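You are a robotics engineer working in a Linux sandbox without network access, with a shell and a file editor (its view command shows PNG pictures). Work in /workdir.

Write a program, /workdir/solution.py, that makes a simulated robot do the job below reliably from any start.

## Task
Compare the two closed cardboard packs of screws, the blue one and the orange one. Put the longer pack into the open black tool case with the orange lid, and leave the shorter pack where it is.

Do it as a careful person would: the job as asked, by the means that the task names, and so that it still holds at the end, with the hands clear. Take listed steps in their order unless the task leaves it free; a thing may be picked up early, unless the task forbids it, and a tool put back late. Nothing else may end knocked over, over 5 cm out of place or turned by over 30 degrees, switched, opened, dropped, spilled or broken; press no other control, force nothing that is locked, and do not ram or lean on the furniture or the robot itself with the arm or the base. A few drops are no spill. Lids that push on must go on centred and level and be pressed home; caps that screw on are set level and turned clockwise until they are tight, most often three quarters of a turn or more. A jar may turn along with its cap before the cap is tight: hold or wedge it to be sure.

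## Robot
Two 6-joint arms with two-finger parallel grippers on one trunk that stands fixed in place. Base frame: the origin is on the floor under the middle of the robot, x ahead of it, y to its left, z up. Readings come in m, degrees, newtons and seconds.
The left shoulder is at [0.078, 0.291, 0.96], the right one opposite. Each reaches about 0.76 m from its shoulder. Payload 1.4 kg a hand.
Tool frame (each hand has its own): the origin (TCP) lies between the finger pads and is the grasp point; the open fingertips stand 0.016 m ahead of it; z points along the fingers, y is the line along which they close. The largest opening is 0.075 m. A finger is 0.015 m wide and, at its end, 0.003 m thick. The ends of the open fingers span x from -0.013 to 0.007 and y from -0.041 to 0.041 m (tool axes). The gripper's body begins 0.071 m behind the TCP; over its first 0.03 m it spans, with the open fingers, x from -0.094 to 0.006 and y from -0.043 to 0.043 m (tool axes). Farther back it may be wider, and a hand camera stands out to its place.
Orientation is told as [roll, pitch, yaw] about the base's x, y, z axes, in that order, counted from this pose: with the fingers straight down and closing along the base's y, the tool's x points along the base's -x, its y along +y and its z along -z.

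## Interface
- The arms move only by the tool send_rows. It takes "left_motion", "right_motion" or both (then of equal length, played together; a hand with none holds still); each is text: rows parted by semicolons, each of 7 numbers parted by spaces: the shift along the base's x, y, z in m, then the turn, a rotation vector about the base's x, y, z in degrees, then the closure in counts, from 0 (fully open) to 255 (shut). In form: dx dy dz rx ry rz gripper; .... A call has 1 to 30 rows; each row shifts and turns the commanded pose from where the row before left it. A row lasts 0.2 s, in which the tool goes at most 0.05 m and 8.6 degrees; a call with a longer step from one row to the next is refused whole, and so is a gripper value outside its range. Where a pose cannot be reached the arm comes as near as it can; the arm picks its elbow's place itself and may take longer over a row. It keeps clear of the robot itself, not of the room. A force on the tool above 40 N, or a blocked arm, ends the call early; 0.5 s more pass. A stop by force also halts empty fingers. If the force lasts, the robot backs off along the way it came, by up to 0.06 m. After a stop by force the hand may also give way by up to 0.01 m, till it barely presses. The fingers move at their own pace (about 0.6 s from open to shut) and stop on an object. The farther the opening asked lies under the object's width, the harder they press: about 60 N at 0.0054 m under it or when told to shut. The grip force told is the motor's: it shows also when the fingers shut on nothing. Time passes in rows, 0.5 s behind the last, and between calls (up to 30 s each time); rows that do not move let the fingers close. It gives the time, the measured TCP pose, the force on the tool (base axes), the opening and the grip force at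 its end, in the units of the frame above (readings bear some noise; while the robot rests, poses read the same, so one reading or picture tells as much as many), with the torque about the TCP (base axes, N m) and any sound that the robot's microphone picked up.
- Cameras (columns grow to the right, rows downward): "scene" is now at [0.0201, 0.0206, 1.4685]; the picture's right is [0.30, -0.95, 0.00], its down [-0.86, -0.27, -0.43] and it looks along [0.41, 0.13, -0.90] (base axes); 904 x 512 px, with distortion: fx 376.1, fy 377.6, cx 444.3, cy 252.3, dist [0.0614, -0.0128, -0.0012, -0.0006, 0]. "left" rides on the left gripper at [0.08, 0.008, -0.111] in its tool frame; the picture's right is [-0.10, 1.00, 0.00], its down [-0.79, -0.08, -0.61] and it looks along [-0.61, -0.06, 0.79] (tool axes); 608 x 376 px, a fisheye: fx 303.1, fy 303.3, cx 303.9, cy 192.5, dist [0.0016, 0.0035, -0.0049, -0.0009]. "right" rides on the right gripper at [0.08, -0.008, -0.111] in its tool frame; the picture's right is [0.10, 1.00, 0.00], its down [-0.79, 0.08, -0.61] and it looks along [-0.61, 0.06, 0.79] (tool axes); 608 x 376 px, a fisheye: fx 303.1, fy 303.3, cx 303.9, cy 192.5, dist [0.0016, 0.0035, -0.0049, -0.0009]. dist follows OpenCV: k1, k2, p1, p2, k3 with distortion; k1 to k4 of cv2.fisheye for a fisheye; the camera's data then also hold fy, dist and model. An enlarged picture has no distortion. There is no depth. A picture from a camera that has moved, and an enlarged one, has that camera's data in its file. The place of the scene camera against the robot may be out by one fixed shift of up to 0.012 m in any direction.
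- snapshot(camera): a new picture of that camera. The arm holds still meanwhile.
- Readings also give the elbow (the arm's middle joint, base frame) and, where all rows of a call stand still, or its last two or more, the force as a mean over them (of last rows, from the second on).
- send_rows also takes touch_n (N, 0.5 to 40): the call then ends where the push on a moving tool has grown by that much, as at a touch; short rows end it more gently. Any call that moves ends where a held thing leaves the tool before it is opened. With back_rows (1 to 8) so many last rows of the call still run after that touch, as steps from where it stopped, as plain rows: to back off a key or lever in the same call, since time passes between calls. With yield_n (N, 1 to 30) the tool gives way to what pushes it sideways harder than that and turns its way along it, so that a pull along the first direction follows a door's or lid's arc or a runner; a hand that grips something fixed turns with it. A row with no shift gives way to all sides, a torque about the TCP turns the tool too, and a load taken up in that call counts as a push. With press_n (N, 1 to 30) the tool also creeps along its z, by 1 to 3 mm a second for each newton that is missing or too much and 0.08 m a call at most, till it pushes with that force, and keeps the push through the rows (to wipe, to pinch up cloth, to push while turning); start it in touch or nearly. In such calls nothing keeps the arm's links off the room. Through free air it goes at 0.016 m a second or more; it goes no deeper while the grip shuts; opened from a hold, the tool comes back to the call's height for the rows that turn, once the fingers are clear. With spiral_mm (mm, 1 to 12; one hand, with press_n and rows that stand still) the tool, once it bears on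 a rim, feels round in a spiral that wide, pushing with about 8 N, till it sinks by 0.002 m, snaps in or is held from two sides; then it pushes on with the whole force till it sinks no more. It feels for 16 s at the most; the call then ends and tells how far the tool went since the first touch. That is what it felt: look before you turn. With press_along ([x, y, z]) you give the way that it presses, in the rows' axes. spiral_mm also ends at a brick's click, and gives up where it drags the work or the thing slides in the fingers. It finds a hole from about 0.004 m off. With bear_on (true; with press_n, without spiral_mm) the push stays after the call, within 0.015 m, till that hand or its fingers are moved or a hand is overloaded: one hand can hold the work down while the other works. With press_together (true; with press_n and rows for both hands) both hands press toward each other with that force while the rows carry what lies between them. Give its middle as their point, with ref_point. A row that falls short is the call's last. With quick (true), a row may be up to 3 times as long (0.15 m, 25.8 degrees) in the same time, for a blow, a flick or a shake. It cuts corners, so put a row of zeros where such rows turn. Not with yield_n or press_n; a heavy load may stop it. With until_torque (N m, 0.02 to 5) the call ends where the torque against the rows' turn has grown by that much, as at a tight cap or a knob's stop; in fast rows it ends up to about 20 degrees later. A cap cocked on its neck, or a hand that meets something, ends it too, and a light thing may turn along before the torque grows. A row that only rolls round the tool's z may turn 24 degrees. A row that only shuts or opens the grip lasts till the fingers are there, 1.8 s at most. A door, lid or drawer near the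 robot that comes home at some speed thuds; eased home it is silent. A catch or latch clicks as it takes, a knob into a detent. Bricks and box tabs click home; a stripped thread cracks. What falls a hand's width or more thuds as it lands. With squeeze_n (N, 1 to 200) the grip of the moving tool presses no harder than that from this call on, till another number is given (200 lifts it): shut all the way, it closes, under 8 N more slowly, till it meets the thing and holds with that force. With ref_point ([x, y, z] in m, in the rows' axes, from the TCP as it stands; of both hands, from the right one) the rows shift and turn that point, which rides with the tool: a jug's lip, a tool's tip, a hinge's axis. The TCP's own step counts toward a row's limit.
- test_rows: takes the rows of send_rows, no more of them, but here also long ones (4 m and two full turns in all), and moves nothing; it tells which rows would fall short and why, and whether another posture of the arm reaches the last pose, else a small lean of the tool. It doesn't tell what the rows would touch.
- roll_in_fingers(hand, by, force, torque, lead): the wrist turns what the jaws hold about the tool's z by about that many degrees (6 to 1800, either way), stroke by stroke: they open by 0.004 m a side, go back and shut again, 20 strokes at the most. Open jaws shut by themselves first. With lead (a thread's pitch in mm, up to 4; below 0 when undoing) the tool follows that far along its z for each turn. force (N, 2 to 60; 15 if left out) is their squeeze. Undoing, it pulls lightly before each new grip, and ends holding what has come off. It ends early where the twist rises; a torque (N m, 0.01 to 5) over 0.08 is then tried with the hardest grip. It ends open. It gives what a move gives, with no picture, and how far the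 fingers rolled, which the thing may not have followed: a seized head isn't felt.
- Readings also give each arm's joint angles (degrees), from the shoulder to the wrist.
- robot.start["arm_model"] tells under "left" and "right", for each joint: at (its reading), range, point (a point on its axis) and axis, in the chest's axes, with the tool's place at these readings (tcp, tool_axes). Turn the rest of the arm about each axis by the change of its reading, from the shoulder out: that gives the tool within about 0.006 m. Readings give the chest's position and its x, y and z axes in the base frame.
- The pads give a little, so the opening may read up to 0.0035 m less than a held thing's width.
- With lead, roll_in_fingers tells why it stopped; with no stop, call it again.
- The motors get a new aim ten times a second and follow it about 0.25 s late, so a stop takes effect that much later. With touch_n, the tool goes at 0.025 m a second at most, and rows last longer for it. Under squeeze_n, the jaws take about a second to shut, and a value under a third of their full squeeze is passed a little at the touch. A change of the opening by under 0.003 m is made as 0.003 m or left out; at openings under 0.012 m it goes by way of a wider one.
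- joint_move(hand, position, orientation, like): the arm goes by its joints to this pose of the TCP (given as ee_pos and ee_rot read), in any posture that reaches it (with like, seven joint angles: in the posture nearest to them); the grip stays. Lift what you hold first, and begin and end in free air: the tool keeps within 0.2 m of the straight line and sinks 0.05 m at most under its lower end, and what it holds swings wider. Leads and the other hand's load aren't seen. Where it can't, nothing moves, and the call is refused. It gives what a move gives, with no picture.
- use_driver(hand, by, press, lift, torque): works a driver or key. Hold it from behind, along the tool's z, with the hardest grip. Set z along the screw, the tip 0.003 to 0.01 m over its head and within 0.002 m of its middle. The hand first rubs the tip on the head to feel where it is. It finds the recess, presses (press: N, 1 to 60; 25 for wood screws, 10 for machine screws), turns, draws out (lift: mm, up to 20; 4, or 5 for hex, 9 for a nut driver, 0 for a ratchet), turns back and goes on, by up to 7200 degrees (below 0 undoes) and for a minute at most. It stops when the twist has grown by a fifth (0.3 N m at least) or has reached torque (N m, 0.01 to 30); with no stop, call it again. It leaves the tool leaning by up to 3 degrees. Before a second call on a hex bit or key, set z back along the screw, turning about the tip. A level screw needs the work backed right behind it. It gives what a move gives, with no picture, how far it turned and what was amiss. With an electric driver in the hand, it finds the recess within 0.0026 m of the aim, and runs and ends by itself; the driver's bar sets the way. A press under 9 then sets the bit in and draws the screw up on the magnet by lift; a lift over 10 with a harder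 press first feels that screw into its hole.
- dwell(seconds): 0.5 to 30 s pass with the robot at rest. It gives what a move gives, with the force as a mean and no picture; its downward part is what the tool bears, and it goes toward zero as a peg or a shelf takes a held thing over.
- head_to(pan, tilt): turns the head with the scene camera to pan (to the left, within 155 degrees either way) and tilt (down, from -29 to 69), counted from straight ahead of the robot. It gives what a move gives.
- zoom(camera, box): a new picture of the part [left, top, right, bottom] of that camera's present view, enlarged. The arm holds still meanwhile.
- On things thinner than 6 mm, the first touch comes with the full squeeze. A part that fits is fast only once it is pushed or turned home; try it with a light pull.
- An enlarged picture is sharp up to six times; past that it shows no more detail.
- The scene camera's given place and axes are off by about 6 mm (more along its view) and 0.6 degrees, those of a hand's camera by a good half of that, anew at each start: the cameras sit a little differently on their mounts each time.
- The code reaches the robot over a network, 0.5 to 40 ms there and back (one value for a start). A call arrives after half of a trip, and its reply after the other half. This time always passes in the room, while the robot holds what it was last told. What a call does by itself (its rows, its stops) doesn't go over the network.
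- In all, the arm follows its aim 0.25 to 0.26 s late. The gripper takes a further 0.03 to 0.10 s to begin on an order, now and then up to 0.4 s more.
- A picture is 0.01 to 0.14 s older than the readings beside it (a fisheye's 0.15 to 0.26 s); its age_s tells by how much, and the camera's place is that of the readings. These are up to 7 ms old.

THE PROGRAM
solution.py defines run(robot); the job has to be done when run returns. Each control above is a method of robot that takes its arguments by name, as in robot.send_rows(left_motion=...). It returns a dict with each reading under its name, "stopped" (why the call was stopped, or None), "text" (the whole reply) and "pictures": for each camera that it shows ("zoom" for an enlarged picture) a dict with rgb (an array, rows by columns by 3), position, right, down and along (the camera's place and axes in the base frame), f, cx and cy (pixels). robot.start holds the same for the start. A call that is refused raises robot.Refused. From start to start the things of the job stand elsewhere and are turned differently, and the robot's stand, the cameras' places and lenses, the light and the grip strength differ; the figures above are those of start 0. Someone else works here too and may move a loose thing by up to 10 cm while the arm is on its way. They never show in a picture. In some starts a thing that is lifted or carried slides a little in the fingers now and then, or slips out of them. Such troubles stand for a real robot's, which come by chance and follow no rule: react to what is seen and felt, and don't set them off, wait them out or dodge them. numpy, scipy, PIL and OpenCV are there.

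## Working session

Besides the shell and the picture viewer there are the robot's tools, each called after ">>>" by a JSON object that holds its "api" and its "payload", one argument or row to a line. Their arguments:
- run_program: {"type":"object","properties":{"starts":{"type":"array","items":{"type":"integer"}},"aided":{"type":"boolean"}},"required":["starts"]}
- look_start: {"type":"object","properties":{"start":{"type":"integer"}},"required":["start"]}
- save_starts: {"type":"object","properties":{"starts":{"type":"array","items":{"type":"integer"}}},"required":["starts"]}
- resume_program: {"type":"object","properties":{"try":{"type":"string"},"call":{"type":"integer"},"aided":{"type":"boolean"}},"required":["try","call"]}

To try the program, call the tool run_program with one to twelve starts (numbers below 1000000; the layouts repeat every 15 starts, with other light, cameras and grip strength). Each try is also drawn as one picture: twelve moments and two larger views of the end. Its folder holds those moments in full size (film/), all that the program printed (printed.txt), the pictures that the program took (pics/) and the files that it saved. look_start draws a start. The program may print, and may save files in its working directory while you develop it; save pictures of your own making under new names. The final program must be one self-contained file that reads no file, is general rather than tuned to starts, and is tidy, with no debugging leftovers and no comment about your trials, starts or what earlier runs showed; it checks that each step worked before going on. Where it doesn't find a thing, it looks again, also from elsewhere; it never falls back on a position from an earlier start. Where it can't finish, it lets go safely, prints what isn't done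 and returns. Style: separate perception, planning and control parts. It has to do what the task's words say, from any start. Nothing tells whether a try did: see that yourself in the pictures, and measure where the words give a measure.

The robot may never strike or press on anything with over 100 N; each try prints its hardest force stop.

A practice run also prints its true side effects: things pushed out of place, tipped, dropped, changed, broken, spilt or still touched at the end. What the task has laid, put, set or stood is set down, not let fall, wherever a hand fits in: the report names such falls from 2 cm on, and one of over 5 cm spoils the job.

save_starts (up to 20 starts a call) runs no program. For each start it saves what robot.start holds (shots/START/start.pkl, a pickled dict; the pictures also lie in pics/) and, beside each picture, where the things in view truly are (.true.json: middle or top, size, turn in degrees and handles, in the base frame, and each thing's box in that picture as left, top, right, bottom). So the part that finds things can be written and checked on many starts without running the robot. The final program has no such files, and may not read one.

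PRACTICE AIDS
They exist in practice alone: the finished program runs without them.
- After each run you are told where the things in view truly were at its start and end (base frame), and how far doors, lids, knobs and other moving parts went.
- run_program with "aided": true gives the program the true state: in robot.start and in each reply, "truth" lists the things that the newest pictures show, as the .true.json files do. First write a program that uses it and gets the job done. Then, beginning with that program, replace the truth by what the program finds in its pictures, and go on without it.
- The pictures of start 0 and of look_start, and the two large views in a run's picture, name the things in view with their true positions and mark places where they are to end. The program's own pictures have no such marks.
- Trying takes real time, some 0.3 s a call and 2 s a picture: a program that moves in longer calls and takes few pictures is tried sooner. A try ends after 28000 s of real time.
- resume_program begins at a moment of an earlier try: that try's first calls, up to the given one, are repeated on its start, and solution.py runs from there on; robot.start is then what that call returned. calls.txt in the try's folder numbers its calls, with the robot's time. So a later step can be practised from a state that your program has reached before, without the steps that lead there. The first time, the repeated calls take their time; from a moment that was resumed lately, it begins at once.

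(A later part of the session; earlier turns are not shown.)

```bash
cd /workdir; ls runs | tail -20; cat dev/build.sh; wc -l parts/*; ls runs/039_start313
```

```text
038_start3004
038_start3005
038_start3006
038_start3007
038_start3008
038_start3009
038_start3010
038_start3011
039_start301
039_start302
039_start303
039_start304
039_start305
039_start306
039_start307
039_start309
039_start310
039_start311
039_start312
039_start313
cd /workdir
if [ "$1" = final ]; then cat parts/*.py > solution.py; else cat parts/*.py dev/rec.py > solution.py; fi
(cd /tmp && python -c "import runpy;runpy.run_path('/workdir/solution.py')") && wc -l solution.py
  184 parts/10_geometry.py
   65 parts/20_kinematics.py
  659 parts/30_perception.py
  331 parts/40_planning.py
  195 parts/50_control.py
  347 parts/60_job.py
 1781 total
calls.txt
debug.txt
film
film.png
log.pkl
pics
printed.txt
solution.py
```

```bash
cd /workdir; cat parts/60_job.py
```

```text
# ======================================================================================
# The job
# ======================================================================================

HEAD_AIMS = ((10, 58), (35, 66), (-20, 55), (10, 42))
COARSE, FINE = (0.012, 0.05), (0.004, 0.015)    # how far a hand may be from where it is thought to be
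PACK_DENSITY = 1500.0                           # a first guess; the arm weighs the pack once it has lifted it
LEAST_HOLD = 0.003                              # how far the TCP has to lie within the pack
MOST_TRIES = 12


class Job:
    """Works through the steps, and checks each."""

    def __init__(self, robot):
        self.head, self.scene = Head(robot), Scene()
        self.setbacks = (Setback, robot.Refused)
        self.hands = {name: Hand(robot, name) for name in SIDE}
        self.hand = None            # the hand that is out of its parking place
        self.load = None            # the held pack, in that hand's tool frame
        self.aligned = False        # whether that hand has been placed among the things by its camera
        self.relayed = False

    @property
    def site(self):
        return Site(self.scene.pack, self.scene.case, self.scene.other)

    @property
    def carrying(self):
        return self.load is not None

    def held(self, tool):
        return Box(tool @ self.load.pose, self.load.half)

    # ---- moving about

    def clear_the_view(self):
        for hand in self.hands.values():
            with suppress(Setback):
                hand.glide(hand.tool.shifted(0.09 * UP), 0.8)
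                hand.follow(np.linspace(hand.aim, PARKED, 12))

    def travel(self, hand, joints):
        if self.hand not in (None, hand):
            self.park()
        hand.anchor()
        path = plan_route(hand.arm, self.scene.obstacles(self.carrying), hand.aim, joints, self.load)
        if path is None:
            raise Setback(f"the {hand.name} arm has no clear way")
        self.hand, hand.trim = hand, np.zeros(3)
        hand.follow(path, 0.6 if self.carrying else 1.0)
        if np.linalg.norm(hand.tool.p - hand.arm.tool(joints).p) > 0.05:
            raise Setback(f"the {hand.name} arm did not get to its aim")

    def travel_to(self, hand, tool):
        self.travel(hand, hand.arm.solve(hand.arm.within_reach(tool))[0])

    def rise(self):
        """Takes the hand straight up till it, and what it holds, is clear of its surroundings."""
        case, tool = self.scene.case, self.hand.tool
        if case is None:
            return
        bottom = foot(self.held(tool))[2] if self.carrying else tool.p[2] - 0.02
        height = case.table_z - bottom + (Case.HEIGHT + OVER_RIM if case.body().distance(tool.p) < 0.03 else 0.1)
        for part, step in ((min(height, LIFT), 0.012), (height, 0.03)):
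            if tool.p[2] + part > self.hand.tool.p[2] + 0.008:
                self.hand.creep(tool.shifted(part * UP), UP, step, np.inf)

    def park(self):
        if self.hand is not None:
            self.rise()
            self.travel(self.hand, PARKED)
            self.hand, self.aligned = None, False

    # ---- looking

    def align(self, view, tool):
        """Corrects what is known of the working arm, and the picture's camera, by a picture from its hand."""
        true_tool = self.scene.align(view, tool, FINE if self.aligned else COARSE, self.carrying)
        if true_tool is not None:
            self.hand.arm = self.hand.arm.corrected(tool, true_tool)
            view.camera = true_tool @ tool.inverse() @ view.camera
            self.aligned = True

    def hand_view(self):
        view, tool = self.hand.look()
        view.ignore_fingers(tool, self.hand.opening)
        self.scene.case = self.scene.case or find_case(view)
        if self.scene.case is not None:
            self.align(view, tool)
        return view

    def hand_views(self, near=None):
        """Pictures from the hands' cameras: of a box from near by, and then of the table from above."""
        hands = list(self.hands.values())
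        if near is not None:
            hands.sort(key=lambda hand: np.linalg.norm(arm_base(hand.name) - near.centre))
            for hand in hands:
                tool = plan_view(hand.arm, hand.mount, self.scene.obstacles(False), near.corners()[1::2])
                if tool is not None:
                    self.travel_to(hand, tool)
                    yield self.hand_view()
        for hand, joints in itertools.product(hands, LOOKOUTS):
            self.travel(hand, joints)
            yield self.hand_view()

    def watch_case(self, aim=HEAD_AIMS[0]):
        """Looks for the case with the head. Tells whether it stands elsewhere than was known."""
        def past_the_arm(view):
            if self.hand is not None:
                view.ignore_balls(*self.hand.arm.balls(self.hand.joints))
            if self.carrying:
                view.ignore_box(self.held(self.hand.tool))
            return view

        known = self.scene.case
        case = find_case(past_the_arm(self.head.look(*aim)), known)
        if case is None:
            return False
        case, _ = refit_case(past_the_arm(self.head.zoom(case.pose.p + 0.15 * UP, 0.36)), case, 0.01, 0.02)
        if known is not None and np.abs(case.body().corners() - known.body().corners())[:, :2].max() < 0.025:
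            return False
        self.scene.case, self.aligned = case, False
        return True

    def measure_with_head(self, aim):
        self.watch_case(aim)
        for colour in COLOURS if self.scene.case is not None else ():
            for top, *_ in painted_tops(self.head.view, colour, self.scene.case):
                if self.scene.measure(self.head.zoom(top, 0.12), colour):
                    break

    def survey(self):
        """Finds the case and measures both packs, from more places till one is clearly the longer."""
        scene = self.scene
        for aim in HEAD_AIMS:
            if not scene.told_apart():
                self.measure_with_head(aim)
        for view in () if scene.told_apart() else self.hand_views():
            for colour in COLOURS if scene.case is not None else ():
                scene.measure(view, colour)
            if scene.told_apart():
                break
        if len(scene.packs) < 2:
            raise Setback("the case and both packs were not all found")
        print("Lengths:", ", ".join(f"{colour} {1000 * scene.length(colour):.0f} mm" for colour in COLOURS))
        scene.choose_longer()

    def review(self):
        """Finds the case and the packs again: with the head, or else with a hand."""
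        self.watch_case()
        for radius in (0.2, 0.4):
            if self.scene.relocate(self.head.zoom(self.scene.pack.centre, radius + 0.02), radius):
                return
        if not any(self.scene.relocate(view, 0.5) for view in self.hand_views(self.scene.pack)):
            raise Setback("the pack is nowhere to be seen")

    def watch_pack(self):
        """Looks at the resting pack with the hand. Gives how far its corners are from where they were expected."""
        view = self.hand_view()
        expected = self.scene.pack
        if not self.scene.relocate(view, MOST_MOVED):
            raise Setback("the pack is not where it was")
        return np.abs(expected.distance(self.scene.pack.corners())).max()

    def watch_load(self):
        """Looks at how the pack lies in the fingers and, past it, at the other things."""
        view, tool = self.hand.look()
        sighting = held_pack(view, self.scene.colour, tool, self.held(tool))
        pack = self.held(tool) if sighting is None else sighting.pack
        self.scene.packs[self.scene.colour] = pack
        self.load = Box(tool.inverse() @ pack.pose, pack.half)
        view.ignore_fingers(tool, self.hand.opening)
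        view.ignore_box(pack)
        self.align(view, tool)

    # ---- picking

    def choose(self, pickers):
        here, home = foot(self.scene.pack), self.scene.home
        rests = [here] if np.linalg.norm((here - home)[:2]) < 0.02 else [home, here]
        arms = {name: hand.arm for name, hand in self.hands.items()}
        plan = choose_plan(arms, pickers, self.site, rests, 0.0 if self.relayed else ROOMY / 2)
        if plan is None:
            raise Setback("no hand can take the pack where it lies")
        return plan

    def approach(self):
        """Brings the better placed hand before the pack, and plans anew by what it sees."""
        plan = self.choose(SIDE)
        for may_swap in (True, False):
            hand = self.hands[plan.hand]
            self.travel_to(hand, plan_look(hand.arm, self.site, self.scene.pack.pose @ plan.grip))
            self.watch_case()
            self.watch_pack()
            plan = self.choose(SIDE if may_swap else [hand.name])
            if plan.hand == hand.name:
                break
        if plan.margin < TOO_TIGHT:
            raise Setback("neither arm has the room to bring the pack into the case")
        return plan

    def grasp(self, grip):
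        """Brings the fingers round the pack, looking twice on the way, and shuts them."""
        hand, scene = self.hand, self.scene
        clear = poised(grip, scene.pack.half)
        self.travel_to(hand, scene.pack.pose @ grip @ offset(0, 0, -clear - 0.02))
        for back in (clear, 0.0):
            if self.watch_pack() > 0.012:
                raise Setback("the pack has moved")
            tool = scene.pack.pose @ grip @ offset(0, 0, -back)
            if not hand.creep(tool, tool.R[:, 2], 0.009, 0.009):
                raise Setback(f"the {hand.name} hand met something on its way to the pack")
        self.load = Box(hand.tool.inverse() @ scene.pack.pose, scene.pack.half)
        hand.shut()
        self.expect_held()

    def lift(self):
        """Lifts the pack a little, and sets it down again if it has slid to the fingertips."""
        hand, ground = self.hand, foot(self.scene.pack)[2]
        hand.weight = 9.81 * PACK_DENSITY * np.prod(2 * self.load.half)
        hand.glide(hand.tool.shifted(LIFT * UP), 0.25)
        self.expect_held()
        hand.weigh()
        self.watch_load()
        if self.load.distance(np.zeros(3)) > -LEAST_HOLD:
            pack = self.held(hand.tool)
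            self.set_down(pack.pose.shifted((ground - foot(pack)[2]) * UP))
            raise Setback("the pack slid in the fingers")

    def is_held(self):
        return self.hand.opening > 2 * self.load.half.min() - 0.012

    def expect_held(self):
        if not self.is_held():
            raise Setback("the pack is not in the fingers")

    # ---- placing

    def hover_over(self, goal):
        hand, tool = self.hand, self.site.hover(goal) @ self.load.pose.inverse()
        if np.linalg.norm(tool.p - hand.tool.p) > 0.015 or angle_between(tool.R, hand.tool.R) > 0.1:
            self.travel_to(hand, tool)
            hand.weigh()
        hand.glide(tool, 0.3)
        self.expect_held()

    def set_down(self, goal, highest=0.022):
        """Lowers the pack from over the goal till it is borne and lets go, unless that is too high above the goal."""
        hand, tool = self.hand, goal @ self.load.pose.inverse()
        if hand.creep(tool.shifted(0.016 * UP), -UP, 0.025, 0.014):
            hand.creep(hand.arm.farthest(tool.shifted(0.008 * UP), -UP, 0.033), -UP, 0.005, 0.007)
        self.expect_held()
        if hand.tool.p[2] > tool.p[2] + highest:
            return False
        hand.ease_off()
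        pack, self.load = self.held(hand.tool), None
        self.scene.note_release(pack, foot(pack)[2])
        hand.open()
        return True

    def hover_over_case(self):
        plan = plan_spot(self.hand.arm, self.site, self.load.pose.inverse())
        if plan.margin < TOO_TIGHT:
            raise Setback("the pack does not fit into the case as it is held")
        self.hover_over(plan.goal)
        return plan.goal

    def put_into_case(self):
        self.watch_case()
        for _ in range(3):
            self.hover_over_case()
            if not self.watch_case():
                self.watch_load()
                if self.set_down(self.hover_over_case()):
                    return
                self.rise()
        raise Setback("the way into the case is not clear")

    def put_at_rest(self, goal, highest=0.022):
        self.hover_over(goal)
        self.watch_load()
        self.hover_over(goal)
        if not self.set_down(goal, highest):
            raise Setback("the resting place is not clear")

    # ---- the whole

    def carry(self):
        """Takes the pack into the case, or to where the other hand can take it, and looks at how it lies."""
        plan = self.approach()
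        self.grasp(plan.grip)
        self.lift()
        if plan.into_case:
            self.put_into_case()
        else:
            self.put_at_rest(plan.goal)
            self.relayed = True
        self.rise()
        self.scene.relocate(self.hand_view(), 0.06)

    def withdraw(self, highest=0.022):
        """Parks the working hand. A pack that it still holds goes back to where it first lay."""
        if self.carrying:
            self.hand.wait()
            if self.is_held():
                self.rise()
                plan = plan_spot(self.hand.arm, self.site, self.load.pose.inverse(), self.scene.home)
                self.put_at_rest(plan.goal, highest)
            else:
                self.scene.note_release(self.held(self.hand.tool), self.scene.case.table_z)
                self.load = None
        if self.hand is not None and self.hand.closure != OPEN:
            self.hand.open()
        self.park()

    def work(self):
        """Tells whether the longer pack ended in the case."""
        self.clear_the_view()
        for _ in range(MOST_TRIES):
            try:
                self.withdraw()
                if self.scene.colour is None:
                    self.survey()
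                elif not self.scene.fresh:
                    self.review()
                if self.scene.in_case():
                    self.park()
                    return True
                self.carry()
            except self.setbacks as setback:
                print("Setback:", setback)
                self.scene.fresh = False
        with suppress(*self.setbacks):
            self.withdraw(highest=np.inf)
        return False


def run(robot):
    job = Job(robot)
    if job.work():
        print(f"Done: the {job.scene.colour} pack is the longer one and lies in the case.")
    else:
        print("Not done: the longer pack was not seen to lie in the case."
              + (" It is still in the hand, for want of a safe place." if job.carrying else ""))
```

```bash
cd /workdir; cat runs/039_start313/printed.txt; sed -n 85,150p runs/039_start313/calls.txt | cut -c1-150; cat dev/t_loc.py
```

```text
[9] Lengths: blue 85 mm, orange 103 mm
[34] Setback: DROPPED at 15 of 31, tcp [559.1 230.9 693. ]
[115] Setback: the pack is nowhere to be seen
[136] Setback: the pack is nowhere to be seen
[146] Setback: the right arm did not get to its aim
[168] Setback: the pack is nowhere to be seen
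[189] Setback: the pack is nowhere to be seen
[199] Setback: the right arm did not get to its aim
[210] Setback: the right arm did not get to its aim
[232] Setback: the pack is nowhere to be seen
[253] Setback: the pack is nowhere to be seen
[274] Setback: the pack is nowhere to be seen
[275] Not done: the longer pack was not seen to lie in the case.
85 151.7 s send_rows
86 153.4 s send_rows
87 155.3 s send_rows
88 157.2 s send_rows
89 158.9 s send_rows
90 160.9 s send_rows
91 162.8 s send_rows
92 164.7 s send_rows
93 164.7 s snapshot
94 171.1 s send_rows
95 172.1 s head_to
96 172.1 s snapshot
97 172.1 s zoom
98 172.2 s zoom
99 172.3 s zoom
100 183.9 s send_rows
101 183.9 s snapshot
102 190.5 s send_rows
103 191.2 s joint_move
104 197.4 s send_rows
105 197.4 s snapshot
106 206.1 s send_rows
107 208.4 s send_rows
108 208.4 s snapshot
109 213.0 s send_rows
110 213.0 s snapshot
111 218.2 s send_rows
112 220.5 s send_rows
113 220.5 s snapshot
114 225.2 s send_rows
115 225.2 s snapshot
116 237.3 s send_rows
117 238.3 s head_to
118 238.3 s snapshot
119 238.4 s zoom
120 238.4 s zoom
121 238.6 s zoom
122 249.9 s send_rows
123 249.9 s snapshot
124 258.4 s send_rows
125 264.7 s send_rows
126 264.7 s snapshot
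127 273.5 s send_rows
128 275.8 s send_rows
129 275.8 s snapshot
130 278.7 s send_rows
131 278.7 s snapshot
132 284.1 s send_rows
133 286.4 s send_rows
134 286.4 s snapshot
135 291.0 s send_rows
136 291.0 s snapshot
137 303.2 s send_rows
138 304.2 s head_to
139 304.2 s snapshot
140 304.2 s zoom
141 304.3 s zoom
142 304.4 s zoom
143 316.2 s send_rows
144 316.2 s snapshot
145 324.4 s send_rows
146 328.9 s send_rows
147 333.9 s send_rows
148 334.9 s head_to
149 334.9 s snapshot
150 335.0 s zoom
exec(open('/workdir/dev/lib.py').read())
# args: run:call:colour ...
ims=[]
for a in sys.argv[1:]:
    run,kk,c=a.split(':')
    for k,v,colour,last,case,other,radius,res in loc_cases(run):
        if str(k)==kk and colour[0]==c:
            im=canvas(v);draw(im,v,last,(0,255,0));draw(im,v,case.body(),(255,255,0));draw(im,v,other,(255,255,0))
            if res is not None: draw(im,v,res,(0,0,255))
            o=colour_odds(v,colour,[case.lid(),other]);od=np.dstack([0*o[...,0],(o[...,1]>0)*255,(o[...,0]>0)*255]).astype(np.uint8)
            ims.append(cv2.resize(np.hstack([im,od]),(1216,376)));print(a,np.round([np.median(x[v.silhouette(last.corners()[1::2])>0]) for x in (v.red,v.blue,v.rgb.mean(-1))],2));break
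cv2.imwrite('/tmp/h.png',np.vstack(ims))
```

View /workdir/runs/039_start313/film.png

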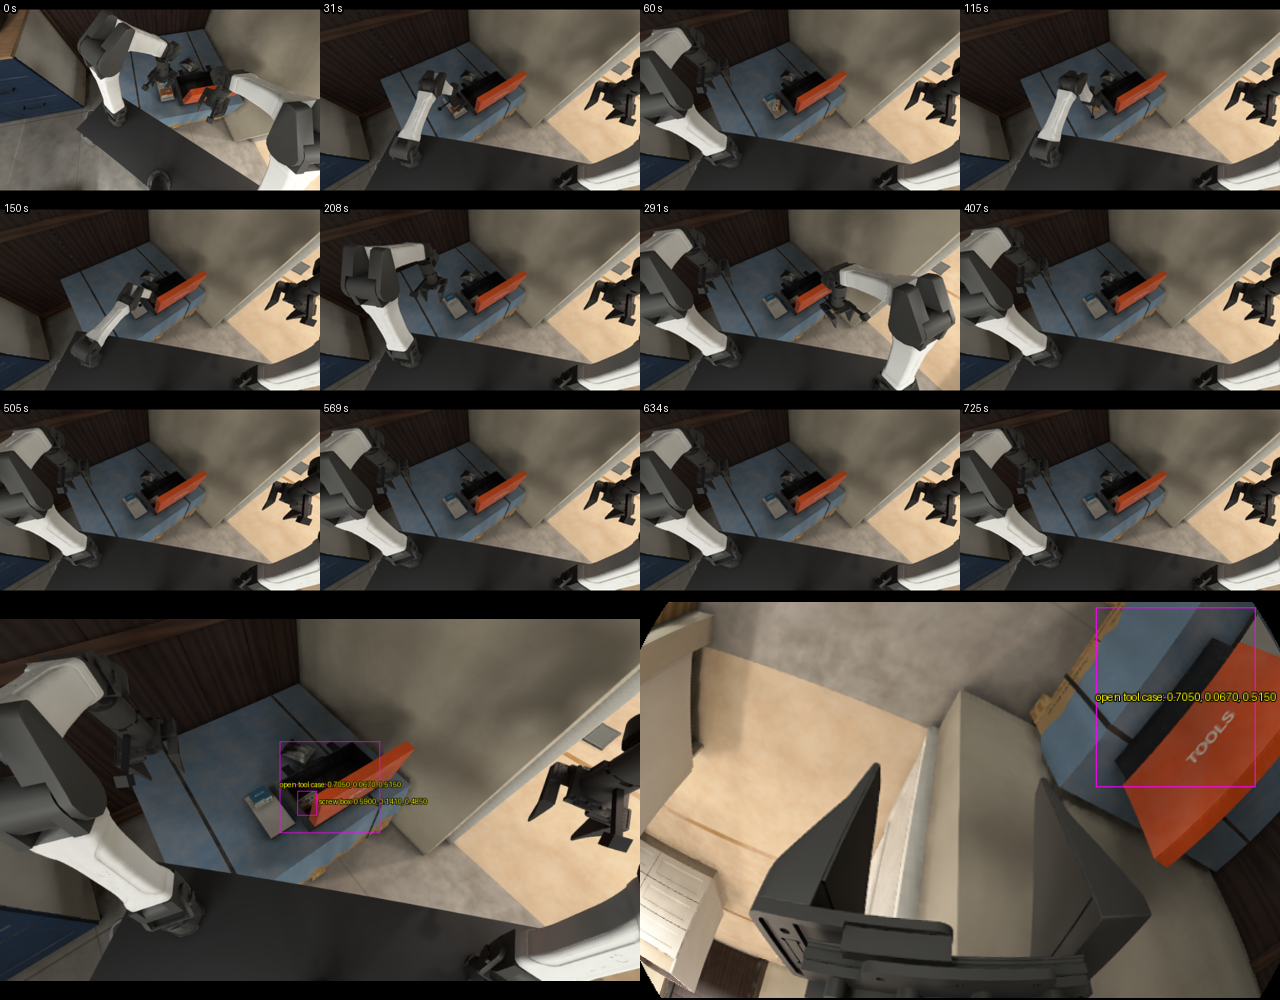

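```bash
cd /workdir; cat parts/30_perception.py
```

```text
# ======================================================================================
# Perception
# ======================================================================================

COLOURS = ("blue", "orange")
MOST_MOVED = 0.12       # how far someone may have moved a thing
CLEARLY_LONGER = 0.007  # a smaller difference in length may be an error of measurement

# Weights on the logarithms of red, green and blue that tell a thing from its surroundings.
REDNESS = np.array([1.0, -1.0, 0.0])
DARKNESS = np.array([-0.25, -0.35, -0.4])
DARK_LEVEL = 12.0
LID_REDNESS = 0.78
GREY = np.array([0.03, -0.055])     # the red and the blue of grey things in a workshop's light

# The open fingers' outline as a hand's camera sees it: the rear edge, the outer edge and the tip (tool frame).
FINGER_LINES = (((-0.006, 0.0375, 0.0174), (-0.0338, 0.0375, -0.022), 14),
                ((0.005, 0.0411, 0.0174), (0.006, 0.0428, 0.0), 6),
                ((0.006, 0.0428, 0.0), (0.006, 0.0484, -0.02), 6),
                ((0.006, 0.0484, -0.02), (0.006, 0.0571, -0.04), 6),
                ((0.005, 0.0375, 0.0174), (0.005, 0.0411, 0.0174), 3))

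# A rough idea of a pack, only to begin the search with: its half sizes and its top's height over the table.
PACK_GUESS, PACK_TOP_GUESS = np.array([0.046, 0.03, 0.027]), 0.07

# Points on three faces of a box, in halves of its size.
FACE_POINTS = np.array([np.roll([1.0, a, b], k) for k in range(3)
                        for a, b in itertools.product(np.linspace(-0.92, 0.92, 7), repeat=2)])


@dataclass(frozen=True)
class Sighting:
    """A pack as a picture shows it, the shares of its edges and of its faces that bear it out, and its rank."""
    pack: Box
    support: float
    share: float
    merit: float

    @property
    def likely(self):
        return self.support > 0.5 and self.share > (0.1 if self.support > 0.85 else 0.25)

    @property
    def sure(self):
        return self.support > 0.7 and self.share > (0.25 if self.support > 0.85 else 0.6)


def best_sighting(sightings):
    return max((sighting for sighting in sightings if sighting.likely), key=lambda s: s.merit, default=None)


class View:
    """A picture with its camera. Red and blue are logarithms of their ratios to green, less the camera's cast."""

    def __init__(self, picture, cast=(0.0, 0.0)):
        self.rgb = picture["rgb"]
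        self.camera = Pose(np.array(picture["position"], float), Rotation.from_matrix(
            np.column_stack([picture["right"], picture["down"], picture["along"]])).as_matrix())
        self.focal = np.array([picture["f"], picture.get("fy", picture["f"])], float)
        self.middle = np.array([picture["cx"], picture["cy"]], float)
        self.fisheye = picture.get("model") == "fisheye"
        self.dist = np.array(picture.get("dist", np.zeros(5)), float)
        self.height, self.width = self.rgb.shape[:2]
        levels = self.rgb.astype(np.float32)
        self.log = np.log(cv2.GaussianBlur(levels, (0, 0), 0.9) + DARK_LEVEL)
        smooth = np.log(cv2.GaussianBlur(levels, (0, 0), 1.3) + 3.0)
        self.red = smooth[..., 0] - smooth[..., 1] - float(cast[0])
        self.blue = smooth[..., 2] - smooth[..., 1] - float(cast[1])
        self.usable = np.zeros((self.height, self.width), np.uint8)
        self.usable[2:-2, 2:-2] = 1
        if self.fisheye:
            rows, columns = np.indices(self.usable.shape)
            self.usable[np.hypot(columns - self.middle[0], rows - self.middle[1]) > 0.52 * self.width] = 0

    @property
    def eye(self):
        return self.camera.p

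    def ignore_palm(self, tool):
        palm = block(tool, (-0.094, -0.045, -0.11), (0.006, 0.045, -0.052))
        self.usable[widened(self.silhouette(palm.corners()), 5)] = 0

    def ignore_fingers(self, tool, opening):
        tip = [(0.006, 0.0, 0.018), (-0.007, 0.0, 0.018), (0.006, 0.004, 0.018)]
        root = [(0.006, 0.0, -0.07), (-0.065, 0.0, -0.07), (-0.046, 0.0, -0.04),
                (0.006, 0.021, -0.04), (0.006, 0.027, -0.052), (0.006, 0.027, -0.07)]
        for side in (-1, 1):
            finger = (np.array(tip + root) + [0, opening / 2, 0]) * [1, side, 1]
            self.usable[widened(self.silhouette(tool.apply(finger)), 5)] = 0

    def ignore_box(self, box):
        self.usable[widened(self.silhouette(box.corners()), 8)] = 0

    def ignore_balls(self, centres, radii):
        for centre, radius in zip(centres, radii):
            pixel = tuple(int(value) for value in np.clip(self.project(centre), -3000, 3000))
            cv2.circle(self.usable, pixel, int((radius + 0.015) / self.pixel_size(centre)), 0, -1)

    def project(self, points):
        x, y, z = np.moveaxis((points - self.camera.p) @ self.camera.R, -1, 0)
        k = self.dist
        if self.fisheye:
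            r = np.hypot(x, y) + 1e-12
            t = np.minimum(np.arctan2(r, z), 1.5)
            scale = t * (1 + k[0] * t ** 2 + k[1] * t ** 4 + k[2] * t ** 6 + k[3] * t ** 8) / r
            a, b = x * scale, y * scale
        else:
            a, b = x / np.maximum(z, 1e-3), y / np.maximum(z, 1e-3)
            r2 = np.minimum(a * a + b * b, 3.0)
            scale = 1 + k[0] * r2 + k[1] * r2 ** 2 + k[4] * r2 ** 3
            a, b = (a * scale + 2 * k[2] * a * b + k[3] * (r2 + 2 * a * a),
                    b * scale + k[2] * (r2 + 2 * b * b) + 2 * k[3] * a * b)
        return np.stack([a, b], -1) * self.focal + self.middle

    def rays(self, pixels):
        plain = ((np.asarray(pixels, float) - self.middle) / self.focal).reshape(-1, 1, 2)
        undistort = cv2.fisheye.undistortPoints if self.fisheye else cv2.undistortPoints
        flat = undistort(plain, np.eye(3), self.dist).reshape(-1, 2)
        rays = np.column_stack([flat, np.ones(len(flat))]) @ self.camera.R.T
        return rays / np.linalg.norm(rays, axis=1, keepdims=True)

    def at_height(self, pixels, z):
        """Where the pixels' rays come down to a height."""
        rays = self.rays(pixels)
        return self.eye + rays * ((z - self.eye[2]) / np.minimum(rays[:, 2], -0.02))[:, None]

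    def outline(self, points):
        """The outline in the picture of the points' convex hull."""
        if self.fisheye:
            points = np.linspace(points[:, None], points[None], 7).reshape(-1, 3)
        return cv2.convexHull(np.clip(self.project(points), -3000, 3000).astype(np.float32))[:, 0]

    def silhouette(self, points):
        mask = np.zeros((self.height, self.width), np.uint8)
        return cv2.fillConvexPoly(mask, np.round(self.outline(points) * 8).astype(np.int32), 1, shift=3)

    def sample(self, image, pixels, interpolation=cv2.INTER_LINEAR):
        flat = pixels.reshape(pixels.shape[0], -1, 2).astype(np.float32)
        values = cv2.remap(image, flat, None, interpolation)
        return values.reshape(pixels.shape[:-1] + image.shape[2:])

    def shows(self, points):
        return self.sample(self.usable, self.project(points), cv2.INTER_NEAREST) > 0

    def pixel_size(self, point):
        return np.linalg.norm(point - self.eye) / self.focal[0]


def widened(mask, pixels):
    return cv2.dilate(mask.astype(np.uint8), np.ones((2 * pixels + 1, 2 * pixels + 1), np.uint8)) > 0


def blobs(mask, least):
    """The pixels (column, row) of each connected patch of a mask, the largest first."""
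    mask = cv2.morphologyEx(mask.astype(np.uint8), cv2.MORPH_OPEN, np.ones((3, 3), np.uint8))
    _, labels, stats, _ = cv2.connectedComponentsWithStats(mask)
    order = [i for i in 1 + np.argsort(-stats[1:, cv2.CC_STAT_AREA]) if stats[i, cv2.CC_STAT_AREA] >= least]
    return [np.argwhere(labels == i)[:, ::-1] for i in order]


def colour_cast(view, where):
    """A camera's cast, by the commonest colour in a part of its picture that is mostly grey."""
    where = where & (view.rgb.max(-1) < 240) & (view.rgb.mean(-1) > 15)
    if where.sum() < 1000:
        return np.zeros(2)
    colours = np.column_stack([view.red[where], view.blue[where]])[::7]
    commonest = np.median(colours, axis=0)
    for _ in range(10):
        weights = np.exp(-0.5 * ((colours - commonest) ** 2).sum(1) / 0.065 ** 2) + 1e-9
        commonest = weights @ colours / weights.sum()
    return commonest - GREY


def gripper_cast(view, tool):
    """The cast of a hand's camera, by the grey gripper in its picture."""
    lit = view.usable > 0
    view.ignore_palm(tool)
    view.ignore_fingers(tool, FULL_OPENING)
    return colour_cast(view, lit & ~widened(view.usable, 7))


def camera_offset(view, tool):
    """How far a hand's camera sits from its given place (tool axes), told by where it sees the open fingers."""
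    points, along = [], []
    for (a, b, count), side in itertools.product(FINGER_LINES, (-1, 1)):
        a, b = np.array(a) * [1, side, 1], np.array(b) * [1, side, 1]
        points.append(a + np.outer((np.arange(count) + 0.5) / count, b - a))
        along.append(np.tile(b - a, (count, 1)))
    points, along = np.vstack(points), np.vstack(along)
    tangent = view.project(tool.apply(points + 0.01 * along)) - view.project(tool.apply(points))
    tangent /= np.linalg.norm(tangent, axis=1, keepdims=True)
    across, down = cv2.Sobel(view.log, cv2.CV_32F, 1, 0), cv2.Sobel(view.log, cv2.CV_32F, 0, 1)
    grid = np.array(list(itertools.product(range(-5, 6), repeat=3)), float)
    best = np.zeros(3)
    for step in (0.0018, 0.0004):
        shifts = best + step * grid
        pixels = view.project(tool.apply(points - shifts[:, None]))
        contrast = view.sample(across, pixels) * tangent[:, 1:] - view.sample(down, pixels) * tangent[:, :1]
        best = shifts[np.argmax(np.sqrt(np.linalg.norm(contrast, axis=-1)).mean(1))]
    return best


def edge_marks(view, box, outline_only):
    """Points along the box's edges that face the camera: places (in halves of the box), the edges' directions
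    and the directions that lead away from the box."""
    eye = box.local(view.eye)
    spacing = 6 * view.pixel_size(box.centre)
    places, along, away = [np.zeros((0, 3))], [np.zeros((0, 3))], [np.zeros((0, 3))]
    for k, (si, sj) in itertools.product(range(3), itertools.product((-1, 1), repeat=2)):
        i, j = (k + 1) % 3, (k + 2) % 3
        facing = int(si * eye[i] > box.half[i]) + int(sj * eye[j] > box.half[j])
        if facing == 0 or (facing == 2 and outline_only):
            continue
        count = int(np.clip(2 * box.half[k] / spacing, 4, 30))
        corner = si * np.eye(3)[i] + sj * np.eye(3)[j]
        places.append(corner + np.outer(np.linspace(-0.9, 0.9, count), np.eye(3)[k]))
        along.append(np.tile(np.eye(3)[k], (count, 1)))
        away.append(np.tile(corner, (count, 1)))
    return np.vstack(places), np.vstack(along) @ box.pose.R.T, np.vstack(away) @ box.pose.R.T


def match_edges(view, box, feature, occluders, reach):
    """Looks across the box's edges for the picture's edges, up to reach pixels away.

    With a feature, only the outline is sought, as a drop in that feature; without one, any edge in colour.
    Gives the marks' places on the box, the pixels found, the normals in the picture and the edges' strengths.
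    """
    places, along, away = edge_marks(view, box, outline_only=feature is not None)
    points = box.pose.apply(places * box.half)
    keep = view.shows(points) if len(points) else np.zeros(0, bool)
    for occluder in occluders:
        keep &= ~occluder.hides(view.eye, points)
    places, points, along, away = places[keep], points[keep], along[keep], away[keep]
    if len(points) == 0:
        return places, np.zeros((0, 2)), np.zeros((0, 2)), np.zeros(0)
    pixels = view.project(points)
    tangent = view.project(points + 1e-3 * along) - pixels
    tangent /= np.linalg.norm(tangent, axis=1, keepdims=True) + 1e-9
    normal = tangent[:, ::-1] * [1, -1]
    normal *= np.sign(((view.project(points + 1e-3 * away) - pixels) * normal).sum(1, keepdims=True) + 1e-12)
    steps = np.arange(-np.ceil(reach) - 2, np.ceil(reach) + 3)
    grid = (pixels[:, None, None] + steps[None, :, None, None] * normal[:, None, None]
            + np.arange(-3, 4)[None, None, :, None] * tangent[:, None, None])
    profile = view.sample(view.log, grid).mean(2)
    valid = view.sample(view.usable, grid[:, :, 3], cv2.INTER_NEAREST) > 0
    change = profile[:, :-2] - profile[:, 2:]
    if feature is None:
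        grey = change.mean(-1, keepdims=True)
        strength = np.sqrt(0.5 * grey[..., 0] ** 2 + 2.0 * ((change - grey) ** 2).sum(-1))
    else:
        strength = change @ feature
    before, here, after = strength[:, :-2], strength[:, 1:-1], strength[:, 2:]
    peaks = np.where((here >= before) & (here > after) & valid[:, 2:-2], np.maximum(here, 0.0), 0.0)
    best = np.argmax(peaks * np.exp(-(steps[2:-2] / reach) ** 2), axis=1)
    rows = np.arange(len(best))
    a, b, c = before[rows, best], here[rows, best], after[rows, best]
    shift = steps[2:-2][best] + np.clip(0.5 * (a - c) / np.minimum(a - 2 * b + c, -1e-6), -0.5, 0.5)
    return places, pixels + shift[:, None] * normal, normal, peaks[rows, best]


def fit_edges(view, shape, spread, reaches, occluders=(), start=None):
    """Fits a model of boxes to the picture's edges.

    shape(x) gives the model as (box, feature) pairs; spread tells how far from zero each part of x may be expected.
    Gives x and the share of the visible edges that the picture bears out.
    """
    spread = np.asarray(spread, float)
    x = np.zeros(len(spread)) if start is None else np.array(start, float)
    support = 0.0
    for reach in reaches:
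        parts = shape(x)
        matches = [match_edges(view, box, feature, [b.grown(-0.002) for b, _ in parts if b is not box]
                               + list(occluders), reach) for box, feature in parts]
        found, normal, strength = (np.concatenate([m[i] for m in matches]) for i in (1, 2, 3))
        if len(strength) < 12:
            return x, 0.0

        def misses(values):
            points = [box.pose.apply(m[0] * box.half) for (box, _), m in zip(shape(values), matches)]
            return ((view.project(np.vstack(points)) - found) * normal).sum(1)

        miss = misses(x)
        slopes = np.column_stack([(misses(x + d) - miss) / 0.01 for d in np.diag(0.01 * spread)])
        trust = np.clip((strength - 0.02) / 0.15, 0.0, 1.0)
        scale, step = max(0.3 * reach, 0.6), np.zeros(len(x))
        for _ in range(6):
            weight = trust / (1 + ((miss + slopes @ step) / scale) ** 2) ** 2 / (3 * scale) ** 2
            step = np.linalg.solve(slopes.T @ (slopes * weight[:, None]) + np.eye(len(x)),
                                   -slopes.T @ (weight * miss) - x / spread)
        x = x + step * spread
        support = float(np.mean((strength > 0.05) & (np.abs(misses(x)) < 1.5)))
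    return x, support


def narrowing(first, last=3.0):
    """Search distances in pixels, from coarse to fine."""
    return list(np.geomspace(max(first, last), last, 7)) + [last]


def overlap(outline, other):
    shared, _ = cv2.intersectConvexConvex(outline, other)
    return shared / (cv2.contourArea(outline) + cv2.contourArea(other) - shared + 1e-9)
< truncated lines 303-352 >
...oses += [Pose(view.at_height(view.project(guess.pose.p), last.table_z)[0], guess.pose.R)
                  for guess in guess_cases(view)]
        fits = [(case, support + 0.1)] + [refit_case(view, Case(pose), 0.04, 0.005) for pose in poses]
    case, support = max(fits, key=lambda fit: fit[1], default=(None, 0.0))
    return case if support > 0.5 else None


def upright(box, like):
    """The same box with its z as near upward as can be and its x along the longer of the other sides,
    the same way round as that of another box."""
    z = int(np.argmax(np.abs(box.pose.R[2])))
    x, y = sorted({0, 1, 2} - {z}, key=lambda k: -box.half[k])
    up = box.pose.R[:, z] * np.copysign(1.0, box.pose.R[2, z])
    ahead = box.pose.R[:, x] * np.copysign(1.0, box.pose.R[:, x] @ like.pose.R[:, 0])
    return Box(Pose(box.centre, np.column_stack([ahead, np.cross(up, ahead), up])), box.half[[x, y, z]])


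def paint(view, colour):
    """The pixels that have a pack's printed colour."""
    if colour == "blue":
        return (view.red < -0.32) & (view.blue > 0.0) & (view.blue < 0.42)
    return (view.red > 0.35) & (view.blue < -0.3)


def printed_on_top(view, colour, pack):
    top = view.silhouette(pack.corners()[1::2]) > 0
    return (paint(view, colour) & top).sum() > 0.3 * top.sum()


def free_pixels(view, boxes):
    """The usable pixels that show none of these boxes."""
    free = view.usable > 0
    for box in boxes:
        free &= view.silhouette(box.grown(0.008).corners()) == 0
    return free


def refit_pack(view, pack, shift, lean, yaw, size=1e-5, occluders=(), reach=0.012):
    """A pack's box from its edges, near a guess. The spreads tell how far each may differ from the guess."""
    def moved(x):
        return Box(pack.pose.nudged(x[:3] - x[8] * UP, x[3:6]), pack.half + x[6:])

    spread = np.concatenate([np.broadcast_to(shift, 3), [lean, lean, yaw], np.broadcast_to(size, 3)])
    x, support = fit_edges(view, lambda x: [(moved(x), None)], spread,
                           narrowing(reach / view.pixel_size(pack.centre), 2.5), occluders)
    return moved(x), support


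def painted_tops(view, colour, case):
    """Middle, heading and sides of each patch that could be the printed top of a pack on the case's table."""
    tops, height = [], case.table_z + PACK_TOP_GUESS
    for patch in blobs(paint(view, colour) & free_pixels(view, [case.lid()]), 30)[:8]:
        middle, sides, angle = cv2.minAreaRect(view.at_height(patch, height)[:, :2].astype(np.float32))
        if 0.05 < max(sides) < 0.17 and 0.03 < min(sides) < 0.11:
            yaw = np.radians(angle if sides[0] > sides[1] else angle + 90)
            tops.append((np.array([*middle, height]), yaw, max(sides), min(sides)))
    return tops


def measure_pack(view, colour, case):
    """Finds a pack that lies with its printed top up and in full view, and measures it."""
    best, best_support = None, 0.6
    for middle, yaw, length, width in painted_tops(view, colour, case):
        half = np.array([length / 2, *PACK_GUESS[1:]])
        for side in (0, -1, 1):
            # The colour runs a little way down the labelled side, so the top may lie off the patch's middle.
            guess = Box(level_pose(middle, yaw) @ offset(0, side * (width / 2 - half[1]), -half[2]), half)
            pack, support = refit_pack(view, guess, (0.01, 0.01, 1e-4), 0.04 if view.fisheye else 1e-3, 0.15,
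                                       (0.008, 0.0015, 0.002), [case.lid()], reach=0.006)
            if support > best_support and view.shows(pack.corners()[1::2]).all():
                best, best_support = pack, support
    return best


def card(view):
    """The pixels that have the colour of bare cardboard."""
    return (view.red > 0.1) & (view.red < 0.4) & (view.blue < -0.27) & (view.log.mean(-1) > np.log(35.0))


def colour_odds(view, colour, ignored=()):
    """Two maps that tell how a pixel speaks for (+1) or against (-1) this pack's print and its bare card."""
    telling = free_pixels(view, ignored) & (view.red < LID_REDNESS)
    odds = (2.0 * np.dstack([paint(view, colour), card(view)]) - 1.0) * telling[..., None]
    return cv2.GaussianBlur(odds.astype(np.float32), (0, 0), 1.5)


def colour_gain(view, odds, poses, half, hiding=()):
    """How many square degrees of the picture's colours packs at these poses explain, and how many they would fill.

    The ends are of bare card; a long face is printed, bare, or bears a label, which tells nothing.
    """
    eye = poses.inverse().apply(view.eye[None])
    facing = np.sign(eye)
    points = poses.apply(FACE_POINTS * facing * half)
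    values = view.sample(odds, view.project(points))
    for box in hiding:
        values[box.hides(view.eye, points)] = 0.0
    printed, bare = np.moveaxis(values.reshape(len(points), 3, -1, 2).mean(2), -1, 0)
    faces = np.where(half == half.max(), bare, np.maximum(np.maximum(printed, bare), 0.0))
    distance = np.linalg.norm(eye - np.eye(3) * facing * half, axis=-1)
    areas = np.maximum(np.abs(eye[:, 0]) - half, 0.0) * 4 * half.prod() / half / distance ** 3 * np.degrees(1) ** 2
    return (areas * faces).sum(-1), areas.sum(-1)


def judge_pack(view, odds, pack, hiding=()):
    """The colour gain of one pack, and the share that this is of its size in the picture."""
    gain, area = colour_gain(view, odds, stacked([pack.pose]), pack.half, hiding)
    return gain[0], gain[0] / (area[0] + 1e-9)


def seek_pack(view, odds, half, middle, heading, hiding):
    """The pose near a point and a heading, and about level, in which a resting pack best explains the colours."""
    ray = (middle - view.eye) / max(view.eye[2] - middle[2], 0.3 * np.linalg.norm(middle - view.eye))

    def poses(x, y, foot, yaw, roll, pitch):
        axes = turn(2, yaw) @ turn(1, pitch) @ turn(0, roll)
        raised = foot + np.abs(axes[..., 2, :]) @ half - half[2]
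        return Pose(middle + np.stack([x, y, 0 * x], -1) - np.multiply.outer(raised, ray), axes)

    def merit(*x):
        gain, area = colour_gain(view, odds, poses(*x), half, hiding)
        return gain - 0.5 * area * (x[4] ** 2 + x[5] ** 2)

    bounds = [(-0.05, 0.05)] * 2 + [(-0.014, 0.014), (heading - 0.5, heading + 0.5)] + [(-0.35, 0.35)] * 2
    return Box(poses(*best_of(merit, bounds, rounds=30, crowd=60)), half)


def locate_pack(view, colour, last, case, other, radius):
    """Sights a pack of known size within a radius of where it last was, on whichever side it lies now; or None."""
    hiding = case.shell() + [other]
    odds = colour_odds(view, colour, [case.lid(), other])

    def judged(guess, shift, lean):
        reach = min(0.006, 8 * view.pixel_size(guess.centre))
        pack, support = refit_pack(view, guess, shift, lean, 0.1, occluders=hiding, reach=reach)
        gain, share = judge_pack(view, odds, pack, hiding)
        return Sighting(upright(pack, last), support, share, gain * support ** 2)

    sightings = [judged(last, 0.004, 0.02)]
    if radius > 0 and not sightings[0].sure:
        lying = np.sort(last.half)[::-1]
        for patch in blobs(widened(odds.max(-1) > 0.5, 1), 0.0005 / view.pixel_size(last.centre) ** 2)[:10]:
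            for half, heading in itertools.product((lying, np.roll(lying, -1)), np.arange(4) * np.pi / 4):
                middle = view.at_height(patch.mean(0), case.table_z + 0.01 + half[2])[0]
                if np.linalg.norm(middle - last.centre) < radius + 0.04:
                    guess = seek_pack(view, odds, half, middle, heading, hiding)
                    sightings.append(judged(guess, (0.008, 0.008, 0.004), 0.1))
    return best_sighting(sightings)


def register(view, tool, case, packs, spread):
    """Brings a hand's picture and the known things into agreement.

    The tool may be off by about spread (metres, radians), and each thing by a little.
    Gives the tool's true pose, the case and the packs, or None if the picture bears nothing out.
    """
    colours = list(packs)
    spreads = np.array([spread[0]] * 3 + [spread[1]] * 3 + [0.003] * 3 + [0.008] + [0.003] * 3 * len(colours))

    def as_seen(pose, x):
        return tool @ tool.nudged(x[..., :3], x[..., 3:6]).inverse() @ pose

    def things(x):
        return (Case(case.pose.nudged(x[6:9], x[9] * UP)),
                {c: Box(packs[c].pose.shifted(x[10 + 3 * i:13 + 3 * i]), packs[c].half) for i, c in enumerate(colours)})

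    def shape(x):
        new_case, new_packs = things(x)
        return (case_parts(Case(as_seen(new_case.pose, x)))
                + [(Box(as_seen(pack.pose, x), pack.half), None) for pack in new_packs.values()])

    def start_from(chosen):
        def merit(*x):
            x, total = np.stack(x, -1), 0.0
            for c in chosen:
                gain, area = colour_gain(view, odds[c], as_seen(packs[c].pose, x), packs[c].half)
                total += gain / area.mean()
            return total - 0.005 * ((x / spreads[:6]) ** 2).sum(-1)

        x = best_of(merit, [(-3 * s, 3 * s) for s in spreads[:6]], rounds=30, crowd=60)
        return np.concatenate([x, np.zeros(len(spreads) - 6)])

    odds = {c: colour_odds(view, c, [case.lid()]) for c in colours if view.shows(packs[c].corners()).sum() >= 3}
    groups = [group for size in (1, 2) for group in itertools.combinations(odds, size)]
    reach = view.focal[0] * (spread[1] + spread[0] / 0.3)
    seeds = [(None, 0.35 * reach), (None, 0.8 * reach)] + [(start_from(group), 0.25 * reach) for group in groups]
    fits = [fit_edges(view, shape, spreads, narrowing(first), case.fittings(), start) for start, first in seeds]
    x, support = max(fits, key=lambda fit: fit[1] - 0.005 * np.sum((fit[0] / spreads) ** 2))
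    return (tool.nudged(x[:3], x[3:6]), *things(x)) if support > 0.45 else None


def held_pack(view, colour, tool, expected):
    """Sights a pack in the fingers, where it can only slide between the pads and turn about their line; or None."""
    odds = colour_odds(view, colour)

    def poses(ahead, sunk, turned):
        return tool @ Pose(np.stack([ahead, 0 * ahead, sunk], -1), turn(1, turned)) @ tool.inverse() @ expected.pose

    def sought(most_turn):
        def merit(*x):
            gain, area = colour_gain(view, odds, poses(*x), expected.half)
            return gain - area * (20 * (x[0] ** 2 + x[1] ** 2) + 0.05 * x[2] ** 2)

        return poses(*best_of(merit, [(-0.05, 0.05), (-0.03, 0.055), (-most_turn, most_turn)], rounds=30, crowd=60))

    def judged(guess):
        def moved(x):
            return Box(guess.nudged(tool.R @ x[:3], tool.R @ x[3:]), expected.half)

        spread = [0.004, 0.002, 0.004, 0.02, 0.05, 0.02]
        x, support = fit_edges(view, lambda x: [(moved(x), None)], spread, narrowing(10.0))
        gain, share = judge_pack(view, odds, moved(x))
        unlikely = 0.5 * angle_between(moved(x).pose.R, expected.pose.R)
        return Sighting(upright(moved(x), expected), support, share, gain * support * (1 - unlikely))

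    unmoved = judged(expected.pose)
    if unmoved.support > 0.7 and unmoved.likely:
        return unmoved
    return best_sighting([unmoved, judged(sought(0.2)), judged(sought(1.2))])


class Scene:
    """What is known of the case and the packs."""

    def __init__(self):
        self.case, self.packs = None, {}
        self.measures = {colour: [] for colour in COLOURS}
        self.colour = None          # that of the longer pack
        self.home = None            # the spot that it first lay on
        self.fresh = False          # whether its place was seen, not guessed

    @property
    def pack(self):
        return self.packs[self.colour]

    @property
    def other_colour(self):
        return COLOURS[1 - COLOURS.index(self.colour)]

    @property
    def other(self):
        return self.packs[self.other_colour]

    def resting(self, carrying):
        return {colour: pack for colour, pack in self.packs.items() if not (carrying and colour == self.colour)}

    def obstacles(self, carrying):
        if self.case is None:
            return []
        return self.case.solids() + [self.case.table()] + list(self.resting(carrying).values())

    def in_case(self):
        """Whether the longer pack lies between the case's walls and below its rim."""
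        hollow = self.case.hollow()
        between = np.abs(hollow.local(self.pack.centre))[:2] < hollow.half[:2]
        return between.all() and self.pack.corners()[:, 2].max() < self.case.table_z + Case.HEIGHT + 0.005

    def measure(self, view, colour):
        """Tells whether the picture gave a measure of this pack. Of several, the middle one counts."""
        pack = measure_pack(view, colour, self.case)
        if pack is not None:
            measures = self.measures[colour] = sorted(self.measures[colour] + [pack], key=lambda box: box.half[0])
            self.packs[colour] = measures[len(measures) // 2]
        return pack is not None

    def length(self, colour):
        return 2 * self.packs[colour].half[0]

    def told_apart(self):
        return len(self.packs) == 2 and np.ptp([self.length(colour) for colour in COLOURS]) > CLEARLY_LONGER

    def choose_longer(self):
        self.colour = max(COLOURS, key=self.length)
        self.home, self.fresh = foot(self.pack), True

    def align(self, view, tool, spread, carrying):
        """Refines the things' places by a hand's picture. Gives that hand's true pose among them, or None."""
        fit = register(view, tool, self.case, self.resting(carrying), spread)
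        if fit is None:
            return None
        true_tool, self.case, packs = fit
        self.packs.update(packs)
        return true_tool

    def relocate_other(self, view):
        """Follows the shorter pack if it is not seen at its place, and is seen elsewhere with its print on top."""
        for radius in (0.0, MOST_MOVED):
            found = locate_pack(view, self.other_colour, self.other, self.case, self.pack, radius)
            if found is not None and found.support > 0.65 and printed_on_top(view, self.other_colour, found.pack):
                if np.linalg.norm(found.pack.centre - self.other.centre) > 0.015:
                    self.packs[self.other_colour] = found.pack
                return

    def relocate(self, view, radius):
        """Finds the packs again, the longer one within a radius. Tells whether that one was found."""
        self.relocate_other(view)
        found = locate_pack(view, self.colour, self.pack, self.case, self.other, radius)
        if found is not None:
            self.packs[self.colour] = found.pack
        self.fresh = found is not None
        return self.fresh

    def note_release(self, pack, height):
        """The pack has left the fingers at this pose, and is expected to lie level on a height."""
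        pack = upright(pack, pack)
        place = [*pack.centre[:2], height + pack.half[2]]
        self.packs[self.colour] = Box(level_pose(place, heading_of(pack.pose)), pack.half)
        self.fresh = False
```

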